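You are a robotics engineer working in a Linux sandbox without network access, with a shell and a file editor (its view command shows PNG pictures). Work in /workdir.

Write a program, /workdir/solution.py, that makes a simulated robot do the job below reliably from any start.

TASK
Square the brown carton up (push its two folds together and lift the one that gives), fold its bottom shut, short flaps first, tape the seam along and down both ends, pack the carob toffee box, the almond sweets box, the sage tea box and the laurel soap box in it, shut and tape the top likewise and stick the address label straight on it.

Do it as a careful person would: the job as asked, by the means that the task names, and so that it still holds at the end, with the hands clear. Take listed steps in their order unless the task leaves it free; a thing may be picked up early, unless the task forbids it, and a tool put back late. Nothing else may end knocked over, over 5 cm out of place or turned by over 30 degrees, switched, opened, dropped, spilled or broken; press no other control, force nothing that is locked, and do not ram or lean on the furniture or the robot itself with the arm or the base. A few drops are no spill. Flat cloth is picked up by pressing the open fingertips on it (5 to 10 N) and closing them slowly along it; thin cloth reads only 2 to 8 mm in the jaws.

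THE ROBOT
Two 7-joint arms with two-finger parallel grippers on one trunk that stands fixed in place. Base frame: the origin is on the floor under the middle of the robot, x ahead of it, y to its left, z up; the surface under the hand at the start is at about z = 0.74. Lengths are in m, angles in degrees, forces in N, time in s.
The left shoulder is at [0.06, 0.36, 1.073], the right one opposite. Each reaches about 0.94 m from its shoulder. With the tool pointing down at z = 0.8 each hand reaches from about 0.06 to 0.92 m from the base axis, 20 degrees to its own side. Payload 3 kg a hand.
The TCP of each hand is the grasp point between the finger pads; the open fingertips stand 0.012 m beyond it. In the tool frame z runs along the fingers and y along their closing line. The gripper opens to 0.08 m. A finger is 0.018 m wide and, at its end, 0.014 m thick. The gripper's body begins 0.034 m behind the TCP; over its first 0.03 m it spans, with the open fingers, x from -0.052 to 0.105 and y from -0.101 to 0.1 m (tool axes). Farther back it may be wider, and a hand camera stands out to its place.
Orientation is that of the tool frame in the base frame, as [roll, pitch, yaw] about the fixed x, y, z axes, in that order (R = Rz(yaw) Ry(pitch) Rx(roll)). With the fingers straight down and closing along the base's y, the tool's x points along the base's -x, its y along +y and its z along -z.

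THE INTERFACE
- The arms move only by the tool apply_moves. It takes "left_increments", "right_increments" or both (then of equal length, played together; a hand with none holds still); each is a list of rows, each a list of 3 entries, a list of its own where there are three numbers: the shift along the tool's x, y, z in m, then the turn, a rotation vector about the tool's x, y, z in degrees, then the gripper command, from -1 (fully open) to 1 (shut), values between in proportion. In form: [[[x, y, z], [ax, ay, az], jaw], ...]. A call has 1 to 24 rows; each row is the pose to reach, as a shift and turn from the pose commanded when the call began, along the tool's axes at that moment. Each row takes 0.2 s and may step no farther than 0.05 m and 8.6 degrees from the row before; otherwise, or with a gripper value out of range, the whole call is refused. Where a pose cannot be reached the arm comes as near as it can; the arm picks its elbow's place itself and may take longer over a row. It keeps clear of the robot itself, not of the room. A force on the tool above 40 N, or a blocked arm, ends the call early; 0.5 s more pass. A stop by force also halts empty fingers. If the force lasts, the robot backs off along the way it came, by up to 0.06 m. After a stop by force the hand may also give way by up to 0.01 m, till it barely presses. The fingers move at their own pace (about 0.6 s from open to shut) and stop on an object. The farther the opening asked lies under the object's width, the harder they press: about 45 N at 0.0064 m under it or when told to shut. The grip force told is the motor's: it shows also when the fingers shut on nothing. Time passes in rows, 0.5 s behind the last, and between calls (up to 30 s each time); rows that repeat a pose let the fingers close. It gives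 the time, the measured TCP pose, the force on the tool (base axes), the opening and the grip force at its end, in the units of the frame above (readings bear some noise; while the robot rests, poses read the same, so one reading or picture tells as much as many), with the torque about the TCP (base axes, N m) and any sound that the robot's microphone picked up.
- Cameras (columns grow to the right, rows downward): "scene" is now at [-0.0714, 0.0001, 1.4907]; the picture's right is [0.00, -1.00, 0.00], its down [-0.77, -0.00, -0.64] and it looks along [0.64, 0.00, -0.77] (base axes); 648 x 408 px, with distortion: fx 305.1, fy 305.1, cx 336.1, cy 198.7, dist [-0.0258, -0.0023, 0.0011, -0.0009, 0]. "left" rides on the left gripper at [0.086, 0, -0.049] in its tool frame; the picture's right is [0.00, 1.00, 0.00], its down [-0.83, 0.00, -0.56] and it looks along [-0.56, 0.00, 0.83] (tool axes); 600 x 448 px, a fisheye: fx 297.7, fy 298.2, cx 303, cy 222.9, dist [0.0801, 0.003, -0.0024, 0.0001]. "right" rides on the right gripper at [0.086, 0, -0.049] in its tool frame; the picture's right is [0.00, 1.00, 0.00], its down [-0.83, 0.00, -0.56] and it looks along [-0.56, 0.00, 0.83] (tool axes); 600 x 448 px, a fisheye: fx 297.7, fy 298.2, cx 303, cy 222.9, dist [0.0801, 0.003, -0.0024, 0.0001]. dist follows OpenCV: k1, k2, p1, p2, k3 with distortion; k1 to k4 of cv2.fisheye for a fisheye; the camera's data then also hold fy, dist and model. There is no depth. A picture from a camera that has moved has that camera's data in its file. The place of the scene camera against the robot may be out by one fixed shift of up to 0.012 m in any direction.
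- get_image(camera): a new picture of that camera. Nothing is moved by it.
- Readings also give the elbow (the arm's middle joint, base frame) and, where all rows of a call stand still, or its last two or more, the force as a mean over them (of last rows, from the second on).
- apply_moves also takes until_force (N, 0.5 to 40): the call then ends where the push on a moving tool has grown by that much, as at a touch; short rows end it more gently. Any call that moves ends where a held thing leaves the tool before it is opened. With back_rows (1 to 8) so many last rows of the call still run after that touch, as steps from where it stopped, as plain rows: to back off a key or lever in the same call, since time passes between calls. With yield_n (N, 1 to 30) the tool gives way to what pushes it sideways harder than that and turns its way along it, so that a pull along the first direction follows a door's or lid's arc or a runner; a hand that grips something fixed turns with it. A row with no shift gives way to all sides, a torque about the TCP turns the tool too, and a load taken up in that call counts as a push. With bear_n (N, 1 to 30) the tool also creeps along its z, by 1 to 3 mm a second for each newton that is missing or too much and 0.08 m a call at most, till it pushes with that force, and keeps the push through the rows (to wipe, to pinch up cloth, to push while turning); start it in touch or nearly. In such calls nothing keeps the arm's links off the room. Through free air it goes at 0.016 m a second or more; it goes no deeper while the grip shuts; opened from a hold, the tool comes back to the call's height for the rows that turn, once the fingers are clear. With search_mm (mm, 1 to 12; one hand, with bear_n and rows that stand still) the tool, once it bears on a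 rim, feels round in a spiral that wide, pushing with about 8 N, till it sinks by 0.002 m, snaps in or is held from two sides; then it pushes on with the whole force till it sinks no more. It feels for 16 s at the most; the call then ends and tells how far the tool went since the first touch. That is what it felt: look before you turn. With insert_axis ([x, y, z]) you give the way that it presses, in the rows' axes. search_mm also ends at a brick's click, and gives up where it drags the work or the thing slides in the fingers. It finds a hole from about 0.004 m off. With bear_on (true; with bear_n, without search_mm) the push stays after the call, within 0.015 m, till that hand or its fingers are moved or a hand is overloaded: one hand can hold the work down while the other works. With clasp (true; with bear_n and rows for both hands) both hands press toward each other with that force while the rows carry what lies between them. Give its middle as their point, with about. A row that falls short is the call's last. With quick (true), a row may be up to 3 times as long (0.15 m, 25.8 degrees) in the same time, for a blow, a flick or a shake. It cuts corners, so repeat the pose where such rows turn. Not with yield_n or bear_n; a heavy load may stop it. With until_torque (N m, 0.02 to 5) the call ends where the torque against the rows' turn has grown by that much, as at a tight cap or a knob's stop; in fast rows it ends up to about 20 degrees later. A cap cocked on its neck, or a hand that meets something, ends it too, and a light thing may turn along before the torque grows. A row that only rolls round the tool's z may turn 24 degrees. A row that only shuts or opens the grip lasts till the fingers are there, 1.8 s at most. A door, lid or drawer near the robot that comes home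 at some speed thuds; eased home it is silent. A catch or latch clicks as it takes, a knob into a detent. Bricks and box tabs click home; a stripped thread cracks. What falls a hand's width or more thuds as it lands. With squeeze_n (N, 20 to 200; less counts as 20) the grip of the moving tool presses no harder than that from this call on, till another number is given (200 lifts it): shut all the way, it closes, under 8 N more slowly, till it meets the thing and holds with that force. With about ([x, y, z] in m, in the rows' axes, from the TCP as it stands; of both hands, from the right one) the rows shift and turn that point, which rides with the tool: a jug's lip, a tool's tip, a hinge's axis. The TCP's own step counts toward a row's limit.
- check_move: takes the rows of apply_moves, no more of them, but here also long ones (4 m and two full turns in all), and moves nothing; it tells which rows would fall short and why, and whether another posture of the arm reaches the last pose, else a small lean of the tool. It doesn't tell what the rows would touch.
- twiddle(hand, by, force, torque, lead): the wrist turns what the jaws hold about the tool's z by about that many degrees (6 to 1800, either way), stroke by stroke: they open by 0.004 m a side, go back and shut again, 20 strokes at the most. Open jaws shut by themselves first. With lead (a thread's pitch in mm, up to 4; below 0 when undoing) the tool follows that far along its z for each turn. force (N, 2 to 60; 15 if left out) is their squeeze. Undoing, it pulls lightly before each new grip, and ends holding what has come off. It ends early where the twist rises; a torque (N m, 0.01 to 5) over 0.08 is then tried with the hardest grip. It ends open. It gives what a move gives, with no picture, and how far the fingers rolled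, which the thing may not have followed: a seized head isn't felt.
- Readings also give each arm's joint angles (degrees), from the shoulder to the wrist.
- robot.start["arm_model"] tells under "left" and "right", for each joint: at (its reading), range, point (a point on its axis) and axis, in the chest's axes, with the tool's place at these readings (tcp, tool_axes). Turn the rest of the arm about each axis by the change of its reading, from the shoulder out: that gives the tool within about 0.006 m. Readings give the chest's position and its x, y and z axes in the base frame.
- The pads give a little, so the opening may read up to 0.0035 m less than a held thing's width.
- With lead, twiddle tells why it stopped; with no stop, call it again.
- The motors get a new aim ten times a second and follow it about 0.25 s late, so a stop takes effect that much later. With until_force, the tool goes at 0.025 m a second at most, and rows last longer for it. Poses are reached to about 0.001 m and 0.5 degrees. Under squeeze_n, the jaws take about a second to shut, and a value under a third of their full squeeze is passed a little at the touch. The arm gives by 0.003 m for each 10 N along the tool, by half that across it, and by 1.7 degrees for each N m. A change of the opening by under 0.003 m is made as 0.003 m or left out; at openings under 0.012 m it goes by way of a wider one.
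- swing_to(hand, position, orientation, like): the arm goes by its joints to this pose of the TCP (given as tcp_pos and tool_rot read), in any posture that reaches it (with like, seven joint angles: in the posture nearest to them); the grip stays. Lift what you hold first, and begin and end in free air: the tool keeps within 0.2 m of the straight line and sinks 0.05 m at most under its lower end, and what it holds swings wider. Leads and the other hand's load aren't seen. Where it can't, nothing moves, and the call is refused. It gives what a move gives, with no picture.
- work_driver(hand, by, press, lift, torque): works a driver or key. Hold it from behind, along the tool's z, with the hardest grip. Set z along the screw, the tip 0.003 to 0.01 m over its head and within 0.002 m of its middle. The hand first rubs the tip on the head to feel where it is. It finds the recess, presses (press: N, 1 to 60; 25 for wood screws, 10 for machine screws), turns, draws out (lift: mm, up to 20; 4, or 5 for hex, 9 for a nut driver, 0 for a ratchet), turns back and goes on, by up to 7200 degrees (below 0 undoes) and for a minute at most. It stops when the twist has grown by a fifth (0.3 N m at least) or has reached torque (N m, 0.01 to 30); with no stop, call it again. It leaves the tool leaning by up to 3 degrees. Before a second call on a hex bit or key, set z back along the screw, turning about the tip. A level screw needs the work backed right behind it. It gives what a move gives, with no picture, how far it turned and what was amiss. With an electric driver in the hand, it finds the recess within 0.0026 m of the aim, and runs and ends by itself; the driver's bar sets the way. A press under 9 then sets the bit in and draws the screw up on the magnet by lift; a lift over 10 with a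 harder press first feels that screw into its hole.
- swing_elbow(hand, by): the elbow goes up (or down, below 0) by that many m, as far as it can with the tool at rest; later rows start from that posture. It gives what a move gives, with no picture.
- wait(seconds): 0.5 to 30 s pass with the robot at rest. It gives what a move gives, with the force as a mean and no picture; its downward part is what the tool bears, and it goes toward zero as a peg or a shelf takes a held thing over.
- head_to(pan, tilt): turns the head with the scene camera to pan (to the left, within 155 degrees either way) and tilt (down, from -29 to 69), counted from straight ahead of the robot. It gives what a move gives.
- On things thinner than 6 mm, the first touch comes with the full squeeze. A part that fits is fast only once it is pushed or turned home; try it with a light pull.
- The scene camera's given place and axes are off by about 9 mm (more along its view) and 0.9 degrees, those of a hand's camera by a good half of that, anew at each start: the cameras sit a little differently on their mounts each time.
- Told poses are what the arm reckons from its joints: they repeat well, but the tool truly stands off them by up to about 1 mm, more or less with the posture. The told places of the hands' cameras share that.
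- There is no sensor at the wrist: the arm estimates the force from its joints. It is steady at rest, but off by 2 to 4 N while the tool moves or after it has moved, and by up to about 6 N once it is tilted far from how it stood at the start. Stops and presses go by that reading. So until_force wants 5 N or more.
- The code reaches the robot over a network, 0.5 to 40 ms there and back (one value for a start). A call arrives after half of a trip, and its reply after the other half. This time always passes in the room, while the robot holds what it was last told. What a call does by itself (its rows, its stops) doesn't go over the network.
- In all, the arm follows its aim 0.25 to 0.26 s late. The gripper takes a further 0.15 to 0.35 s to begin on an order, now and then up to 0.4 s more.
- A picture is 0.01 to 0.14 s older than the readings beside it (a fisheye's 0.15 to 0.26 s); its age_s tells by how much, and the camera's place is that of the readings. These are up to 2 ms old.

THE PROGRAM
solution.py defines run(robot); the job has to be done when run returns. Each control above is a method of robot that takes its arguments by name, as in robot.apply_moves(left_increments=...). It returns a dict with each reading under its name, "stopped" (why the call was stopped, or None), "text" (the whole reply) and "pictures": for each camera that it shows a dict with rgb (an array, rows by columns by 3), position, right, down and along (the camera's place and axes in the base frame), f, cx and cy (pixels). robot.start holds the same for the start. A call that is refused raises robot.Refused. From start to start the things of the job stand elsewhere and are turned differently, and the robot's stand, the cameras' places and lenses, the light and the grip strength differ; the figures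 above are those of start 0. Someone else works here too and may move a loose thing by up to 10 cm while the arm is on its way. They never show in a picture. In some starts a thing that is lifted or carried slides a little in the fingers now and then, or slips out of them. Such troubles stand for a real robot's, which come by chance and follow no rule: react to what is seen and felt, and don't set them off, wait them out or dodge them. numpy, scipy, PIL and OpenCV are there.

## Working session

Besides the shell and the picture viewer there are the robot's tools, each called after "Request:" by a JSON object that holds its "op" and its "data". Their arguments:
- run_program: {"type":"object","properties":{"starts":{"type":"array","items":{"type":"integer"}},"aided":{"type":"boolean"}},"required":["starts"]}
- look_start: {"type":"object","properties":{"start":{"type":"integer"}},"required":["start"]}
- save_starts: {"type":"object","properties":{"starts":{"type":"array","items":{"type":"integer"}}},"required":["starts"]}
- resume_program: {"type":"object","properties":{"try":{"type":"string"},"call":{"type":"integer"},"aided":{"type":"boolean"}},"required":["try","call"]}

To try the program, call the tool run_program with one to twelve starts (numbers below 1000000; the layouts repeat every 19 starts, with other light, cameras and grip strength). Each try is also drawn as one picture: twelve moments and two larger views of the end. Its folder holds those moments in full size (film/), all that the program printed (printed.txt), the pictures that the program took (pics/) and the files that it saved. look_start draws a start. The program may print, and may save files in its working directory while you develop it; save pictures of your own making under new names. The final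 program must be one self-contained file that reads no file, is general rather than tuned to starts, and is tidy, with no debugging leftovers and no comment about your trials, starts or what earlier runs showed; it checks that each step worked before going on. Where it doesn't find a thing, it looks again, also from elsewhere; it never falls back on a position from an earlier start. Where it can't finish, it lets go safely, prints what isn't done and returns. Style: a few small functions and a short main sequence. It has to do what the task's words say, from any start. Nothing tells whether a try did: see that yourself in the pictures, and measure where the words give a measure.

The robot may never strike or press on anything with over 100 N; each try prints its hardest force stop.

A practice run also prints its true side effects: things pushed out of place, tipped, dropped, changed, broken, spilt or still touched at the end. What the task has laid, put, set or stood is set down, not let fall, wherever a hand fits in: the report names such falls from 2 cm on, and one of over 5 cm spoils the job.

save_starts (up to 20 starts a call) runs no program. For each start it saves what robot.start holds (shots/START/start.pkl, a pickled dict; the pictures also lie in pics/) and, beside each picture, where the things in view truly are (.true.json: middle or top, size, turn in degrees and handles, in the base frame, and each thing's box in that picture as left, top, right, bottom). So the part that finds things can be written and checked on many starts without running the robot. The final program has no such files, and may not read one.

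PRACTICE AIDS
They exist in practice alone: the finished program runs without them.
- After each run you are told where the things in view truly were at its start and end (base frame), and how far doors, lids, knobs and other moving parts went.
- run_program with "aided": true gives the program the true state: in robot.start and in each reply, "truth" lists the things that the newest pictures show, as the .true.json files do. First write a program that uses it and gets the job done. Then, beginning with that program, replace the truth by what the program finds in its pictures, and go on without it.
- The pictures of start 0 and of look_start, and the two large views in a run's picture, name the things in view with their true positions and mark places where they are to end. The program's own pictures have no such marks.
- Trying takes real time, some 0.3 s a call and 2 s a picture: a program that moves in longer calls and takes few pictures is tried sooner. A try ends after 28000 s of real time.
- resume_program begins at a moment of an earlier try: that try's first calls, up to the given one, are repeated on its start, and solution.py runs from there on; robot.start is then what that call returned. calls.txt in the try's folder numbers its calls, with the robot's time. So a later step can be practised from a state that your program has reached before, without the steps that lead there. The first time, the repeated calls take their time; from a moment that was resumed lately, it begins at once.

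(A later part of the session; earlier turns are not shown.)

```bash
cd /workdir && cat src/scene.py src/arms.py
```

```text
HOME = both(lambda hand: way(hand, FAST, pose([0.48, -SIDE[hand] * 0.46, 1.16], aim(-Z, -X))))
AHEAD = (-5, 52)
LOOKOUTS = [("left", 0.42, 0.15, -X), ("left", 0.62, 0.2, -X), ("left", 0.4, 0.1, -Y), ("right", 0.45, -0.2, -X), ("right", 0.45, -0.5, -X),
            ("right", 0.5, -0.75, -X), ("right", 0.42, -0.55, Y), ("right", 0.42, -0.5, -Y)]
SPREAD = [0.03, 0.03, 8, 10, 15, 15, 15, 15]


def alike(T, other):
    """Of a level pose and the same turned half round, the one that is more like another."""
    return T if T[:3, 0] @ other[:3, 0] > 0 else T @ level(0, 0, 0, 180)


class Scene:
    """What the cameras have shown of the table and the things on it."""

    def __init__(self, arms):
        self.arms, self.places, self.homes, self.gaze = arms, {}, {}, None
        self.mounts = {camera: np.eye(4) for camera in CAMERAS}
        self.gains = {camera: 1 for camera in CAMERAS}
        self.table = self.bench = self.lean = self.needed = self.carton = self.states = self.shape = self.angles = None
        self.held = self.holder = self.grip = None

    def view(self, camera, gaze=AHEAD):
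        robot = self.arms.robot
        if camera == "scene" and gaze != self.gaze:
            robot.head_to(pan=gaze[0], tilt=gaze[1])
            robot.wait(seconds=0.5)
            self.gaze = gaze
        return View(robot.get_image(camera=camera)["pictures"][camera], camera, self.mounts[camera], self.gains[camera])

    def views_around(self):
        """Views of the table, each from somewhere else."""
        yield self.view("scene")
        self.arms.ready(HOME)
        for gaze in (AHEAD, (20, 50), (-30, 50), (-5, 65)):
            yield self.view("scene", gaze)
        for hand, x, y, camera in LOOKOUTS:
            steps = way(hand, FAST, pose([x, y, 1.1], aim(-Z, camera)))
            if self.arms.plan(steps)[0] > 0:
                self.arms.ready(steps)
                yield self.view(hand)

    def seek(self, name, finder, *views):
        for view in chain(views, self.views_around()):
            found = finder(view)
            if found is not None:
                return found
        raise Failed(f"the {name} is nowhere to be seen")

    def note(self, name, T):
        self.places[name] = alike(T, self.places.get(name, T)) if name in BOXES else T
        self.arms.blocks[name] = blocks_of(name, T)

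    def find(self, name, *views):
        self.note(name, self.seek(name, FINDERS[name], *views))

    def balance(self):
        self.gains = {camera: gains * white_balance(self.view(camera)) for camera, gains in self.gains.items()}

    def survey(self):
        self.arms.ready(HOME)
        view = self.view("scene")
        self.table = self.seek("table", find_table, view)
        leaflet = find_leaflet(view, self.table)
        if leaflet is not None:
            self.note("leaflet", leaflet)
        for name in FINDERS:
            self.find(name, view)
        self.expect(self.seek("carton", lambda view: find_flat([view]), view), (lying, [2]))

    def calibrate(self):
        """Each hand looks at the boxes from four sides."""
        middle, views = np.mean([self.places[name][:3, 3] for name in BOXES], 0), [self.view("scene")]
        for hand in HANDS:
            inward = bearing(self.arms.links[hand].points[1] - middle)
            for roll, height in ((45, 1.06), (-15, 0.94), (-75, 1.06), (-135, 0.94), (-45, 1.0)):
                steps = way(hand, FAST, pose([*middle[:2], height], aim(-Z, turn(Z, inward - SIDE[hand] * roll)[:, 0])))
                if self.arms.plan(steps)[0] > 0:
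                    self.arms.ready(steps)
                    views.append(self.view(hand))
            self.arms.ready(HOME)
        self.mounts = camera_mounts(views, self.places)

    def expect(self, F, *states):
        """Takes note of where the carton is and of the states (shape and angles) that it may be in, the likeliest first."""
        self.carton, self.states, (self.shape, self.angles) = at_level(F, TABLE), states, states[0]
        self.arms.blocks["carton"] = [block_around(F, shape(*F[:2, 3], bearing(F[:, 0]), *angles)) for shape, angles in states]

    def best_fit(self, views, places):
        fits = [(shape, *fit_carton(views, shape, np.r_[place, angles], SPREAD[:3 + len(angles)]), 0.04 * (k > 0))
                for place in places for k, (shape, angles) in enumerate(self.states)]
        return max(fits, key=lambda found: found[2] - found[3])[:3]

    def carton_view(self, camera):
        """A view without the bits of outline that belong to other things or to the table's edge."""
        view = self.view(camera)
        others = np.array([placed(place, (2 * CORNERS - 1) * half) for place, half in blocks_without(self.arms, "carton")])
        on_table = np.array([inside(self.table, point) > 0.02 for point in view.at_height(view.card, TABLE)], bool)
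        view.card = view.card[on_table & (silhouette_misses(others, view.pose, view.card) > 4)]
        return view

    def look(self):
        """Measures the carton with all cameras; it, or a box, may have been moved."""
        place = np.r_[self.carton[:2, 3], bearing(self.carton[:, 0])]
        for _ in range(2):
            views = [self.carton_view(camera) for camera in CAMERAS if (camera, self.held) != ("right", "tape gun")]
            for name in set(BOXES) & set(self.arms.blocks):
                B = find_box(views[-1], name)
                if B is not None and not close(B, self.places[name], 0.025, 360):
                    self.note(name, B)
            shape, values, share = self.best_fit(views, [place])
            if share < 0.6:
                middle = np.median(views[-1].at_height(views[-1].card, TABLE + 0.06), 0)[:2] if len(views[-1].card) else place[:2]
                places = [place + [x, y, 0] for x in (-0.07, 0, 0.07) for y in (-0.07, 0, 0.07)] + [[*middle, place[2] + yaw] for yaw in range(-75, 90, 25)]
                rough = self.best_fit(views[-1:], places)[1]
                shape, values, share = self.best_fit(views, [rough[:3]])
            if share >= 0.6:
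                return self.expect(level(*values[:2], TABLE, values[2]), (shape, values[3:]))
            self.arms.withdraw()
        raise Failed("the carton does not look as it should")

    def hold(self, name=None, hand=None, grip=None):
        """Takes note of what a hand holds and of how it holds that, or of the hands' being empty."""
        self.held, self.holder, self.grip = name, hand, grip
        self.arms.blocks.pop(name, None)
        self.arms.links["right"].load, self.arms.top_pace = (ARMED_BALLS, EASY) if name == "tape gun" else (HAND_BALLS, FAST)

    def look_at_grip(self):
        if self.held == "tape gun":
            check(np.allclose(handle_distances(self.view("right")), self.grip, 0.05, 0.0045), "the tape gun has slid in the hand")
        elif self.held == "address label":
            grip = find_label_grip(self.view("right"), self.arms.at("left"), self.grip)
            if grip is not None:
                self.grip = grip
                return
            L = find_label(self.view("scene"))
            if L is not None and close(L, self.places["label"], 0.04, 20):
                self.hold()
                raise Failed("the label has stayed on its feeder")

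    def approach(self, courses, touched, look):
        """Takes the hands to the start of a course and looks from there; tells which course it is."""
        for tries in range(4):
            if tries > 1:
                self.arms.withdraw(tries - 2)
            chosen = self.arms.ready(*courses(), touched=touched)
            look(starts(courses()[chosen]))
            if self.arms.poised(courses()[chosen], touched):
                return chosen
        raise Failed(f"the hands do not get to the {touched[0]}")

    def at_carton(self, courses):
        chosen = self.approach(courses, ["carton"], lambda hands: (self.look_at_grip(), self.look()))
        return courses()[chosen]

    def at_thing(self, name, courses, *touched):
        """A thing that does not show from the start of the course is looked for from elsewhere, once, and then gone for."""
        def look(hands):
            seen = [T for T in map(FINDERS[name], map(self.view, hands)) if T is not None]
            if not seen and not from_afar:
                from_afar.append(self.seek(name, FINDERS[name]))
            self.note(name, (seen or from_afar)[0])

        from_afar = []
        return self.approach(courses, [name, "carton", *touched], look)


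def starts(steps):
    return {h: step[h] for step in steps[::-1] for h in HANDS if h in step}


class Arms:
    """Moves the hands through courses: lists of steps, each with base-frame poses, a pace and jaw openings."""

    def __init__(self, robot):
        self.robot = robot
        self.reading = robot.wait(seconds=0.5)
        self.aimed = {h: self.at(h) for h in HANDS}
        self.opening = {h: 0.08 for h in HANDS}
        self.links = {h: Linkage(robot.start, h) for h in HANDS}
        self.blocks = {}
        self.heard = ""
        self.top_pace = FAST
        self.last_call = time.monotonic()

    def at(self, hand):
        R = Rotation.from_euler("xyz", self.reading[hand + "_tool_rot"], degrees=True)
        return pose(self.reading[hand + "_tcp_pos"], R.as_matrix())

    def width(self, hand):
        return self.reading[hand + "_gripper_width"]

    def force(self, hand):
        return np.array(self.reading[hand + "_force"])

    def joints(self, hand):
        return np.array(self.reading[hand + "_joint angles"])

    def rows(self, hand, path):
        jaw = float(np.clip(1 - self.opening[hand] / 0.04, -1, 1))
        steps = np.linalg.inv(self.aimed[hand]) @ np.array(path)
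        return [[s[:3, 3].tolist(), Rotation.from_matrix(s[:3, :3]).as_rotvec(degrees=True).tolist(), jaw] for s in steps]

    def fill(self, steps, pace):
        """Cuts the legs between steps into rows."""
        paths = {h: [self.aimed[h]] for h in HANDS if any(h in step for step in steps)}
        for step in steps:
            gaps = [gap(paths[h][-1], step[h]) for h in paths if h in step]
            count = int(np.ceil(max(1e-3, *(max(d / pace, a / min(8, 500 * pace)) for d, a in gaps))))
            for h, path in paths.items():
                path += leg(path[-1], step.get(h, path[-1]), count)
        return {h: path[1:] for h, path in paths.items()}

    def move(self, paths, **given):
        """One call of rows; gives the reason why it did not go through, if any."""
        try:
            self.reading = self.robot.apply_moves(**{h + "_increments": self.rows(h, path) for h, path in paths.items()}, **given)
        except self.robot.Refused as refusal:
            return str(refusal)
        self.last_call = time.monotonic()
        self.heard += self.reading.get("heard") or ""
        gaps = np.array([gap(self.at(h), path[-1]) for h, path in paths.items()])
        stopped = self.reading["stopped"] or ("fell short" if (gaps > [0.018, 6]).any() else None)
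        self.aimed.update({h: self.at(h) for h in HANDS} if stopped else {h: path[-1] for h, path in paths.items()})
        return stopped

    def play(self, steps, **given):
        """Goes through a course, which has to go through."""
        for (pace, jaws, until), alike in groupby(steps, lambda step: (step["pace"], step["jaws"], step["until"])):
            self.opening.update(jaws)
            touch = dict(until_force=until) if until else {}
            paths = self.fill(list(alike), min(pace, self.top_pace))
            for first in range(0, len(next(iter(paths.values()))), 24):
                stopped = self.move({h: path[first:first + 24] for h, path in paths.items()}, **given, **touch)
                if stopped and until != PRESS:
                    raise Failed(f"a move was stopped ({stopped})")

    def settle(self):
        """Waits till the hands, which touch nothing, stand still, and counts on from where they are."""
        self.reading = self.robot.wait(seconds=0.5)
        self.aimed = {h: self.at(h) for h in HANDS}
        self.last_call = time.monotonic()

    def keep_in_touch(self):
        """The robot must not be left without a call during long planning."""
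        if time.monotonic() > self.last_call + 20:
            self.settle()

    def options(self, hand, steps, touched, anew):
        """A hand's best ways into a course."""
        link, given = self.links[hand], [step[hand] for step in steps if hand in step]
        path = [given[0] if given else self.aimed[hand]]
        for step in steps:
            path.append(step.get(hand, path[-1]))
        blocks, passed = ([b for name, some in self.blocks.items() if (name in touched) == which for b in some] for which in (False, True))
        ways, tracks, marks, costs = link.options(self.joints(hand), self.aimed[hand], path[1:], blocks, passed, given and anew)
        keep = np.argsort(costs - np.minimum(marks, 0.6))[:24]
        return dict(kinds=keep, postures=ways[keep, -4], ways=link.balls(ways[keep]), tracks=link.balls(tracks[keep]),
                    marks=marks[keep] if given else np.ones(1), costs=costs[keep])

    def plan(self, steps, touched=(), margin=0, anew=True):
        """Worth of a course (above 0 if it is safe), and how and in which order the hands get to its start."""
        self.keep_in_touch()
        left, right = (self.options(h, steps, touched, anew) for h in HANDS)
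        lw, rw = left["ways"][:, None], right["ways"][None]
        orders = [np.minimum(apart(lw[:, :, 1:], rw[:, :, :1]), apart(lw[:, :, -1:], rw[:, :, 1:])).min(-1),
                  np.minimum(apart(lw[:, :, :1], rw[:, :, 1:]), apart(lw[:, :, 1:], rw[:, :, -1:])).min(-1)]
        between = np.minimum(apart(left["tracks"][:, None], right["tracks"][None]).min(-1) + 0.01, np.max(orders, 0)) / 0.04
        marks = np.minimum(np.minimum.outer(left["marks"], right["marks"]), between) - margin
        worth = np.where(marks > 0, 3 + np.minimum(marks, 0.5) + 0.15 * marks - np.add.outer(left["costs"], right["costs"]), marks)
        i, j = np.unravel_index(worth.argmax(), worth.shape)
        entries = [(h, found["kinds"][k], found["postures"][k]) for h, found, k in zip(HANDS, (left, right), (i, j))]
        ease = [min(order[i, j], 0.02) + 0.015 * (kind > 1) + 0.01 * order[i, j] for order, (_, kind, _) in zip(orders, entries)]
        return worth[i, j], entries if ease[0] >= ease[1] else entries[::-1]

    def poised(self, steps, touched):
        """Whether the hands are about at the start of a course, in postures that can follow all of it."""
        return all(close(self.aimed[h], T, 0.02, 8) for h, T in starts(steps).items()) and self.plan(steps, touched, -0.16, False)[0] > 0

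    def ready(self, *courses, touched=()):
        """Brings the hands to the start of the best of some courses, in postures that can follow all of it; tells which that is."""
        for attempt in range(4):
            plans = [self.plan(steps, touched, -0.05 * attempt) for steps in courses]
            best = int(np.argmax([worth for worth, _ in plans]))
            first = starts(courses[best])
            self.opening.update({h: jaw for step in courses[best] for h, jaw in step["jaws"].items() if step[h] is first[h]})
            if plans[best][0] > 0 and all(self.enter(h, first[h], kind, q) for h, kind, q in plans[best][1] if h in first):
                self.settle()
                return best
            self.withdraw(attempt)
        raise Failed("the arms find no way to their next place")

    def swing(self, hand, T, posture, splits=3):
        """Takes a hand to a pose by its joints, in halves if the robot finds no way for the whole."""
        angles = Rotation.from_matrix(T[:3, :3]).as_euler("xyz", degrees=True)
        try:
            self.reading = self.robot.swing_to(hand=hand, position=T[:3, 3].tolist(), orientation=angles.tolist(), like=posture.tolist())
        except self.robot.Refused:
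            half = (self.joints(hand) + posture) / 2
            (p,), (R,) = self.links[hand].forward(half[None])[:2]
            return splits and p[2] > 1.05 and self.swing(hand, pose(p, R), half, splits - 1) and self.swing(hand, T, posture, splits - 1)
        self.aimed[hand] = self.at(hand)
        return True

    def enter(self, hand, T, kind, posture):
        """Takes a hand to a pose: straight (kind 0), overhead (1) or by a swing into a posture."""
        up, over = (self.links[hand].raised(end) for end in (self.aimed[hand], T))
        if kind > 1:
            self.play(way(hand, FAST, up))
            if not self.swing(hand, over, posture):
                return False
        self.play(way(hand, FAST, *([up, over, T] if kind == 1 else [T])))
        return True

    def glide(self, hand, pace, *poses, **given):
        """Moves a hand, which may stop short."""
        path = self.fill(way(hand, pace, *poses), min(pace, self.top_pace))[hand]
        any(self.move({hand: path[first:first + 24]}, **given) for first in range(0, len(path), 24))

    def back_off(self, holding=None):
        """Empty hands open, and hands that are low down go back and up."""
        self.opening.update({h: np.clip(self.width(h) + 0.015, 0.03, 0.08) for h in HANDS if h != holding and self.opening[h] < 0.03})
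        for h in HANDS:
            T = self.aimed[h]
            back = T @ pose(-0.03 * Z * (T[2, 2] < -0.3 and h != holding))
            self.glide(h, EASY, T, T, T, *([back, hovering(back, 0.08)] if T[2, 3] < 0.97 else []))
        self.settle()

    def can_pass(self, hand, path):
        """Whether a hand, in its present posture, can go through some poses clear of the other arm."""
        link, here, other = self.links[hand], self.aimed[hand], other_hand(hand)
        track, mark = link.follow(self.joints(hand)[None], [here] + [T for A, B in zip([here] + path, path) for T in leg(A, B, 4)], [])
        return mark[0] > -0.2 and apart(link.balls(track[0, 2:]), self.links[other].balls(self.joints(other))).min() > 0

    def withdraw(self, variant=0):
        """Both hands go up and out to their own sides; an arm that is cramped, or any in variant 1, swings into its first posture."""
        for h in sorted(HANDS, key=lambda h: -SIDE[h] * self.aimed[h][1, 3]):
            here = self.aimed[h]
            up = self.links[h].raised(here)
            side = pose([0.48 + 0.02 * variant, -SIDE[h] * (0.51 - 0.1 * variant), min(up[2, 3], 1.26) + 0.02 * variant], up[:3, :3])
            rolled = [[up, side @ level(0, 0, 0, roll)] for roll in (60, -60)]
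            paths = [up, side], [blend(here, up, 0.4), side], *rolled, [up, blend(up, side, 0.5)], [up]
            path = next((path for path in paths if self.can_pass(h, path)), None)
            if path:
                self.glide(h, FAST, *path)
            else:
                self.glide(h, EASY, at_level(here, up[2, 3]))
            if (variant == 1 or not path) and self.aimed[h][2, 3] > 1.02:
                self.swing(h, pose(side[:3, 3], aim(-Z, -X)), self.links[h].zero)
```

```bash
cd /workdir && for s in 160 162 164; do d=runs/132_start$s; echo == $d; cat $d/printed.txt; done; grep -n -i -B6 -A6 "stop" runs/132_start160/calls.txt | cut -c1-260 | tail -60; ls runs/132_start164/pics | grep png | tail -50 | tr '\n' ' '; echo;  ls runs/132_start162/pics | grep png | head -400 | tail -150 | tr '\n' ' '
```

```text
== runs/132_start160
a move was stopped (stopped in row 6 (right hand): the force on the tool passed its limit at 47 N (the readings are from after the stop); the commanded pose is now the measured one)
== runs/132_start162
a move was stopped (stopped in row 16 (left hand): the held thing left the tool; the commanded pose is now the measured one)
the almond sweets box is nowhere to be seen
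the almond sweets box is nowhere to be seen
the almond sweets box is nowhere to be seen
the almond sweets box is nowhere to be seen
the almond sweets box is nowhere to be seen
the almond sweets box is nowhere to be seen
Not done: pack, recentre, fold short flaps, fold long flaps, tape, stow gun, stick label, inspect label
== runs/132_start164
a move was stopped (stopped in row 9 (right hand): the held thing left the tool; the commanded pose is now the measured one)
a move was stopped (stopped in row 9 (right hand): the held thing left the tool; the commanded pose is now the measured one)
a move was stopped (stopped in row 11 (right hand): the held thing left the tool; the commanded pose is now the measured one)
the arms find no way to their next place
the tape gun cannot be laid the right way up
the tape gun cannot be laid the right way up
the tape gun cannot be laid the right way up
Not done: tape, stow gun, stick label, inspect label
462_left.png 471_left.png 472_right.png 473_scene.png 483_left.png 484_right.png 485_scene.png 491_left.png 492_right.png 493_scene.png 497_left.png 498_right.png 499_scene.png 507_left.png 508_right.png 509_scene.png 513_right.png 519_right.png 527_scene.png 531_scene.png 534_scene.png 537_scene.png 540_scene.png 543_left.png 546_left.png 549_left.png 554_right.png 559_right.png 562_scene.png 565_right.png 582_right.png 585_right.png 588_right.png 594_right.png 602_scene.png 607_right.png 612_right.png 624_scene.png 629_right.png 633_right.png 640_right.png 644_right.png 649_right.png 656_right.png 672_scene.png 677_right.png 683_scene.png 688_right.png 694_scene.png 699_right.png 
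195_left.png 196_right.png 197_scene.png 203_left.png 204_right.png 205_scene.png 216_left.png 217_right.png 218_scene.png 222_left.png 223_right.png 224_scene.png 232_left.png 233_right.png 234_scene.png 238_left.png 239_right.png 240_scene.png 244_left.png 245_right.png 246_scene.png 250_left.png 251_right.png 252_scene.png 257_left.png 258_right.png 259_scene.png 263_left.png 264_right.png 265_scene.png 271_left.png 272_right.png 273_scene.png 279_left.png 280_right.png 281_scene.png 290_left.png 291_right.png 292_scene.png 296_right.png 302_right.png 305_right.png 312_right.png 313_left.png 314_scene.png 368_left.png 369_scene.png 370_scene.png 379_right.png 383_left.png 384_right.png 385_scene.png 394_left.png 395_right.png 396_scene.png 402_left.png 403_right.png 404_scene.png 414_left.png 415_right.png 416_scene.png 420_left.png 421_right.png 422_scene.png 426_left.png 427_right.png 428_scene.png 433_left.png 442_left.png 443_right.png 444_scene.png 454_left.png 468_scene.png 472_scene.png 475_scene.png 478_scene.png 481_scene.png 484_left.png 487_left.png 490_left.png 493_right.png 496_right.png 499_right.png 502_right.png 505_right.png 514_scene.png 518_scene.png 521_scene.png 524_scene.png 527_scene.png 530_left.png 533_left.png 538_left.png 541_right.png 544_right.png 547_right.png 550_right.png 555_right.png 564_scene.png 568_scene.png 571_scene.png 574_scene.png 577_scene.png 580_left.png 583_left.png 586_left.png 589_right.png 592_right.png 595_right.png 598_right.png 603_right.png 612_scene.png 616_scene.png 619_scene.png 622_scene.png 625_scene.png 628_left.png 631_left.png 636_left.png 639_right.png 642_right.png 645_right.png 648_right.png 653_right.png 661_scene.png 665_scene.png 668_scene.png 671_scene.png 674_scene.png 677_left.png 680_left.png 683_left.png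 686_right.png 689_right.png 692_right.png 695_right.png 698_right.png 706_scene.png 710_scene.png 713_scene.png 716_scene.png 719_scene.png 722_left.png 725_left.png 730_left.png 733_right.png 736_right.png 739_right.png 742_right.png 747_right.png 
```

```bash
cd /workdir && cat src/sight.py
```

```text
BOXES = {"carob toffee box": (0.08, 0.05, 0.032), "almond sweets box": (0.08, 0.052, 0.036),
         "sage tea box": (0.07, 0.048, 0.04), "laurel soap box": (0.075, 0.05, 0.03)}
LABEL_HEIGHT, GUN_HEIGHT = 0.815, 0.769
GRID = np.stack(np.meshgrid(np.arange(0.1, 1.2, 0.005), np.arange(-1.0, 0.8, 0.005), [TABLE], indexing="ij"), -1)[:, :, 0]


def white_balance(view):
    """Gains that take a camera's colour cast away; the greenest large part of what lies before the robot is the table."""
    before = GRID[50:140:2, 50:280:2]
    colours = np.column_stack([view.sample(view.rgb[..., k], before).ravel() for k in range(3)])
    colours = colours[colours.min(1) > 20]
    ratios = colours / colours[:, 1:2]
    magenta = np.log(ratios).sum(1)
    return [0.856, 1, 0.865] / np.median(ratios[magenta < np.percentile(magenta, 25) + 0.05], 0)


def white_patches(view, z, length, width, slack, lightnesses=(0.2,)):
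    """Poses of the white patches of about a size, the best match first, for each idea of how light white is."""
    for least in lightnesses:
        white = (view.light > least) & (view.mask("table") == 0)
        found = [(max(abs(a / length - 1), abs(b / width - 1)), T) for T, a, b in view.blobs(white.astype(np.uint8), z)]
        yield from [T for off, T in sorted(found, key=lambda patch: patch[0]) if off < slack]


def find_box(view, name, slack=0.16, floor=TABLE):
    """The middle of a box's top, known by the white oval on it and the colour around that."""
    length, width, height = BOXES[name]
    ring = [[r * length * np.cos(a), r * width * np.sin(a), 0] for r in (0.48, 0.55, 0.62, 0.7) for a in np.arange(0, 6.28, 0.2)]
    for T in white_patches(view, floor + height, 0.89 * length, 0.76 * width, slack):
        votes = {other: view.sample(view.mask(other), placed(T, ring)).sum() for other in BOXES}
        if max(votes, key=votes.get) == name and votes[name] > 6:
            return T


def find_label(view, slack=0.12):
    """The middle of the label on its feeder, x toward the feeder's back."""
    for T in white_patches(view, LABEL_HEIGHT, 0.132, 0.088, slack, (0.2, 0.3, 0.4, 0.5, 0.1)):
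        behind, before = (np.median(view.sample(view.light, placed(T, [[s * 0.068, y, 0] for y in (-0.02, 0, 0.02)]))) for s in (1, -1))
        if min(behind, before) < -0.3:
            return T if T[0, 0] > 0 else T @ level(0, 0, 0, 180)


def match_label(view, near):
    """The pose near another at which the label's rim shows best, white within and darker without."""
    def rim(out):
        return ([[x, g * (0.038 + out), 0] for x in np.linspace(-0.03, 0.05, 9) for g in (1, -1)]
                + [[0.057 + out, y, 0] for y in np.linspace(-0.03, 0.03, 9)])

    shifts = np.arange(-0.021, 0.022, 0.003)
    tries = [near @ level(x, y, 0, yaw) for x in shifts for y in shifts for yaw in range(-24, 25, 2)]
    inner, outer = (view.sample(view.light, np.array([placed(T, rim(out)) for T in tries])) for out in (-0.002, 0.002))
    shown = np.clip((inner - outer) / 0.3, 0, 1).mean(1)
    best = [T for T, share in zip(tries, shown) if share > max(0.6, shown.max() - 0.03)]
    return reduce(lambda mean, k: blend(mean, best[k], 1 / (k + 1)), range(len(best)), near) if best else None


def find_label_grip(view, tool, grip):
    """The turn and shift of the hand with which the label in it hangs true; it may have slid."""
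    usual = tool @ np.linalg.inv(grip)
    hanging = level(*usual[:3, 3], bearing(usual[:, 2])) @ pose([0.034, 0, -0.048], turn(Y, 57))
    found = match_label(view, hanging)
    if found is not None:
        off = np.linalg.inv(hanging) @ found
        return np.linalg.inv(usual) @ hanging @ np.linalg.inv(level(0, off[1, 3], 0, bearing(off[:, 0]))) @ np.linalg.inv(hanging) @ tool


def rings(x, y, radius, *heights):
    return np.array([[x, y, z] + radius * turn(Z, a)[:, 0] for a in range(0, 360, 20) for z in heights])


RED, ORANGE, OTHER = 1, 2, 3
GUN_BODY = [(RED, (CORNERS - 0.5) * [0.128, 0.021, 0.028] + [-0.083, -0.017, 0]),
            (ORANGE, rings(*ROLLER[:2], 0.011, -0.026, 0.026)), (ORANGE, rings(0.037, 0.009, 0.053, -0.025, 0.025))]
GUN_FACE = [(RED, rings(0.037, 0.009, 0.035, 0.026))]
GUN_BACK = [(RED, rings(0.037, 0.009, 0.035, -0.026)),
            (OTHER, np.array([[x, y, -0.029] for x, y in ((-0.03, -0.036), (0.146, -0.056), (0.146, -0.044), (0.06, 0.024), (-0.03, 0.022))]))]
GUN_RESTS = [pose(rise * Z, turn(Y, pitch) @ turn(X, roll))
             for rise, pitch, roll in ((0, 0, 0), (0, 0, 180), (0.015, -7, 90), (0.016, -24, -90), (0.054, 47, -90))]


def gun_likeness(view, colours, G):
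    """How many pixels are red or orange as the tape gun in a pose would make them, and how many of its pixels look wrong."""
    face_shows = (view.pose[:3, 3] - G[:3, 3]) @ G[:3, 2] > 0
    parts = GUN_BACK + GUN_BODY + GUN_FACE if face_shows else GUN_BODY + GUN_BACK
    hulls = [cv2.convexHull(np.round(view.pixels(placed(G, points))).astype(np.int32)) for _, points in parts]
    x, y, width, height = cv2.boundingRect(np.clip(np.vstack(hulls), 0, np.int32(colours.shape[::-1]) - 1))
    drawn, seen = np.zeros((height, width), np.uint8), colours[y:y + height, x:x + width]
    for (colour, _), hull in zip(parts, hulls):
        cv2.fillConvexPoly(drawn, hull - np.int32([x, y]), colour)
    return np.array([np.sum((drawn == seen) & (seen != OTHER)), np.sum((drawn != seen) & (drawn > 0))])


def find_fallen_gun(view):
    """The pose, on either side or on either edge, in which the tape gun would look like a red patch and what is around that."""
    def worth(G):
        return gun_likeness(view, colours, G) @ [1, -0.7]

    def refined(G):
        for step in np.repeat([0.012, 0.006, 0.002], 3):
            for way in turn(Z, bearing(G[:, 0])).T[:2]:
                G = max((shifted(G, s * step * way) for s in (0, 1, -1)), key=worth)
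            G = max((turned(G, placed(G, 0.03 * X), Z, s * 600 * step) for s in (0, 1, -1)), key=worth)
        return G

    def in_view(G):
        return view.sample(colours, placed(G, np.vstack([rings(0.037, 0.009, 0.05, 0), [-0.08, -0.017, 0]]))).all()

    colours = np.select([view.mask("red") > 0, view.mask("orange") > 0], [RED, ORANGE], OTHER).astype(np.uint8)
    lines = [level(*T[:2, 3], GUN_HEIGHT, yaw) @ pose(along * X) for T, length, _ in view.blobs(view.mask("red"), GUN_HEIGHT + 0.015)
             if 0.05 < length < 0.25 for yaw in range(0, 360, 15) for along in (0.08, -0.03)]
    fits = [refined(G) for rest in GUN_RESTS for G in sorted(filter(in_view, (F @ rest for F in lines)), key=worth)[-8:]]
    G = max(filter(in_view, fits), key=worth, default=None)
    if G is not None and gun_likeness(view, colours, G) @ [1, -1.5] > 0:
        return G


def find_gun(view):
    """The tape gun lying on its side, known by its round red hub and its red handle."""
    red = view.mask("red")
    for hub, a, b in view.blobs(red, GUN_HEIGHT + 0.026):
        if 0.058 < b <= a < 0.082:
            points = view.at_height(view.rays(np.argwhere(cv2.erode(red, np.ones((2, 2))))[:, ::-1] - 0.5), GUN_HEIGHT + 0.005) - hub[:3, 3]
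            points = points[np.abs(np.hypot(*points.T[:2]) - 0.13) < 0.06, :2]
            if len(points) > 30:
                middle = np.median(points, 0)
                yaw = bearing(-middle) - np.degrees(np.arcsin(0.026 / np.linalg.norm(middle)))
                return level(*hub[:2, 3], GUN_HEIGHT, yaw) @ pose([-0.037, -0.009, 0])
    return find_fallen_gun(view)


def handle_distances(view):
    """How far three stretches of the held tape gun's handle are from the hand's camera, by how wide they look."""
    r, g, b = view.rgb.transpose(2, 0, 1)
    parts = cv2.connectedComponents(((r > 1.45 * np.maximum(g, b)) & (g < 1.3 * b + 4)).astype(np.uint8))[1]
    widths = np.sum(parts[40:280] == max(1, parts[200, 303]), axis=1).reshape(3, -1)
    return 0.022 * view.lens[0, 0] / (1 + np.median(widths, 1))


def find_strip(view, C):
    """True if the seam of the carton with this rim shows tape all along."""
    seam = [[s, n, 0.002] for s in np.linspace(-0.085, 0.085, 12) for n in (-0.012, -0.006, 0.006, 0.012)]
    return view.sample(view.mask("orange"), placed(C, seam)).mean() > 0.65 or None


def patches(mask, grain):
    """Outlines in the base frame of the patches of a mask over the grid, without specks up to a size in cells."""
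    mask = cv2.morphologyEx(cv2.morphologyEx(mask, cv2.MORPH_CLOSE, np.ones((3, 3))), cv2.MORPH_OPEN, np.ones((grain, grain)))
    rims = cv2.findContours(mask, cv2.RETR_EXTERNAL, cv2.CHAIN_APPROX_SIMPLE)[0]
    return [GRID[rim[:, 0, 1], rim[:, 0, 0], :2].astype(np.float32) for rim in rims]


def find_table(view):
    """The outline of the table's top."""
    green = [rim for rim in patches(view.sample(view.mask("table"), GRID), 15) if cv2.contourArea(rim) > 0.02]
    return cv2.convexHull(np.vstack(green)) if green else None


def inside(table, point):
    return cv2.pointPolygonTest(table, (float(point[0]), float(point[1])), True)


def find_leaflet(view, table):
    """The middle of the leaflet's foot: the near edge of the large pale patch that stands on the table."""
    pale = view.sample(view.mask("grey") & (view.light > -0.1), GRID)
    pale[pale > 0] = [inside(table, point) > 0.04 for point in GRID[pale > 0]]
    hulls = [cv2.convexHull(rim) for rim in patches(pale, 1)]
    hull = max(hulls, key=cv2.contourArea, default=np.zeros((1, 1, 2), np.float32))
    corners = cv2.approxPolyDP(hull, 0.012, True)[:, 0]
    ends = max(zip(corners, np.roll(corners, 1, 0)), key=lambda ends: ends[1][1] - ends[0][1])
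    if ends[1][1] - ends[0][1] > 0.2:
        return level(*np.mean(ends, 0), TABLE, bearing(ends[1] - ends[0]) - 90)


def fit_carton(views, shape, guess, spread):
    """Values of a shape that match the carton's outline, and the share of that which they explain; the scene camera may be a little out."""
    def misses(values, edges):
        solids = shape(*values[2:])
        return [silhouette_misses(solids + np.r_[values[:2], 0] * (view.camera == "scene"), view.pose, rays) for view, rays in zip(views, edges)]

    around = [view.card[np.hypot(*(view.at_height(view.card, TABLE + 0.05)[:, :2] - guess[:2]).T) < 0.33] for view in views]
    gates = [30 / np.linalg.norm(view.pose[:3, 3] - [*guess[:2], TABLE]) for view in views]
    guess = np.r_[0.0, 0.0, guess]
    near = [rays[miss < gate] for rays, miss, gate in zip(around, misses(guess, around), gates)]
    values = fit(lambda values: np.concatenate(misses(values, near)), guess, np.r_[0.002, 0.002, spread])
    left = np.concatenate(misses(values, around))
    return values[2:], np.sum(np.abs(left) < 2) / max(len(left), 100)


def find_flat(views):
    """The middle of the flat carton's lowest wall, x toward the fold that gives; the slots between the flaps tell which that is."""
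    card = np.max([view.sample(view.mask("card"), GRID + 0.01 * Z) for view in views], 0)
    for rim in sorted((r for r in patches(card, 13) if 0.04 < cv2.contourArea(r) < 0.12), key=lambda r: abs(cv2.contourArea(r) - 0.083)):
        middle, sides, yaw = cv2.minAreaRect(rim)
        slots = [[[0.05 + x, y, 0.012] for x in np.arange(-0.008, 0.009, 0.002)] for y in (-0.1, -0.08, -0.06, 0.06, 0.08, 0.1)]
        options = []
        for yaw in yaw + 90 * (sides[0] < sides[1]) + np.array([0, 180]):
            values, share = fit_carton(views, lambda *v: lying(*v, 2), [*placed(level(*middle, 0, yaw), -0.075 * X)[:2], yaw], [0.05, 0.05, 10])
            F = level(*values[:2], TABLE, values[2])
            options.append((sum(np.ptp(view.sample(view.light, placed(F, slots)), axis=1).sum() for view in views), share, F))
        _, share, F = max(options, key=lambda option: option[0])
        if share > 0.5:
            return F


FINDERS = {"label": find_label, "tape gun": find_gun, **{name: partial(find_box, name=name) for name in BOXES}}


def camera_mounts(views, places):
    """How the cameras really sit on their mounts, from the white patches that they see from many sides."""
    names = ["label", *BOXES]
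    seen = [(view, k, FINDERS[name](view, slack=0.09)) for view in views for k, name in enumerate(names)]
    seen = [(view, k, unit(placed(np.linalg.inv(view.pose), T[:3, 3]))) for view, k, T in seen if T is not None]

    def mounts(values):
        return dict(zip(CAMERAS, map(nudge, values[:18].reshape(3, 6))))

    def misses(values):
        mount, points = mounts(values), np.column_stack([values[18:].reshape(-1, 2), [places[name][2, 3] for name in names]])
        return 1500 * np.concatenate([unit(placed(np.linalg.inv(view.told @ mount[view.camera]), points[k])) - ray for view, k, ray in seen])

    if min(sum(view.camera == camera for view, _, _ in seen) for camera in CAMERAS) < 3:
        raise Failed("the cameras see too little to be set against each other")
    spread = np.r_[np.repeat([0.004, 0.008, 0.004, 0.008, 0.01, 0.012], 3), [0.05] * 10]
    return mounts(fit(misses, np.r_[np.zeros(18), np.ravel([places[name][:2, 3] for name in names])], spread, (30, 3, 1)))
```

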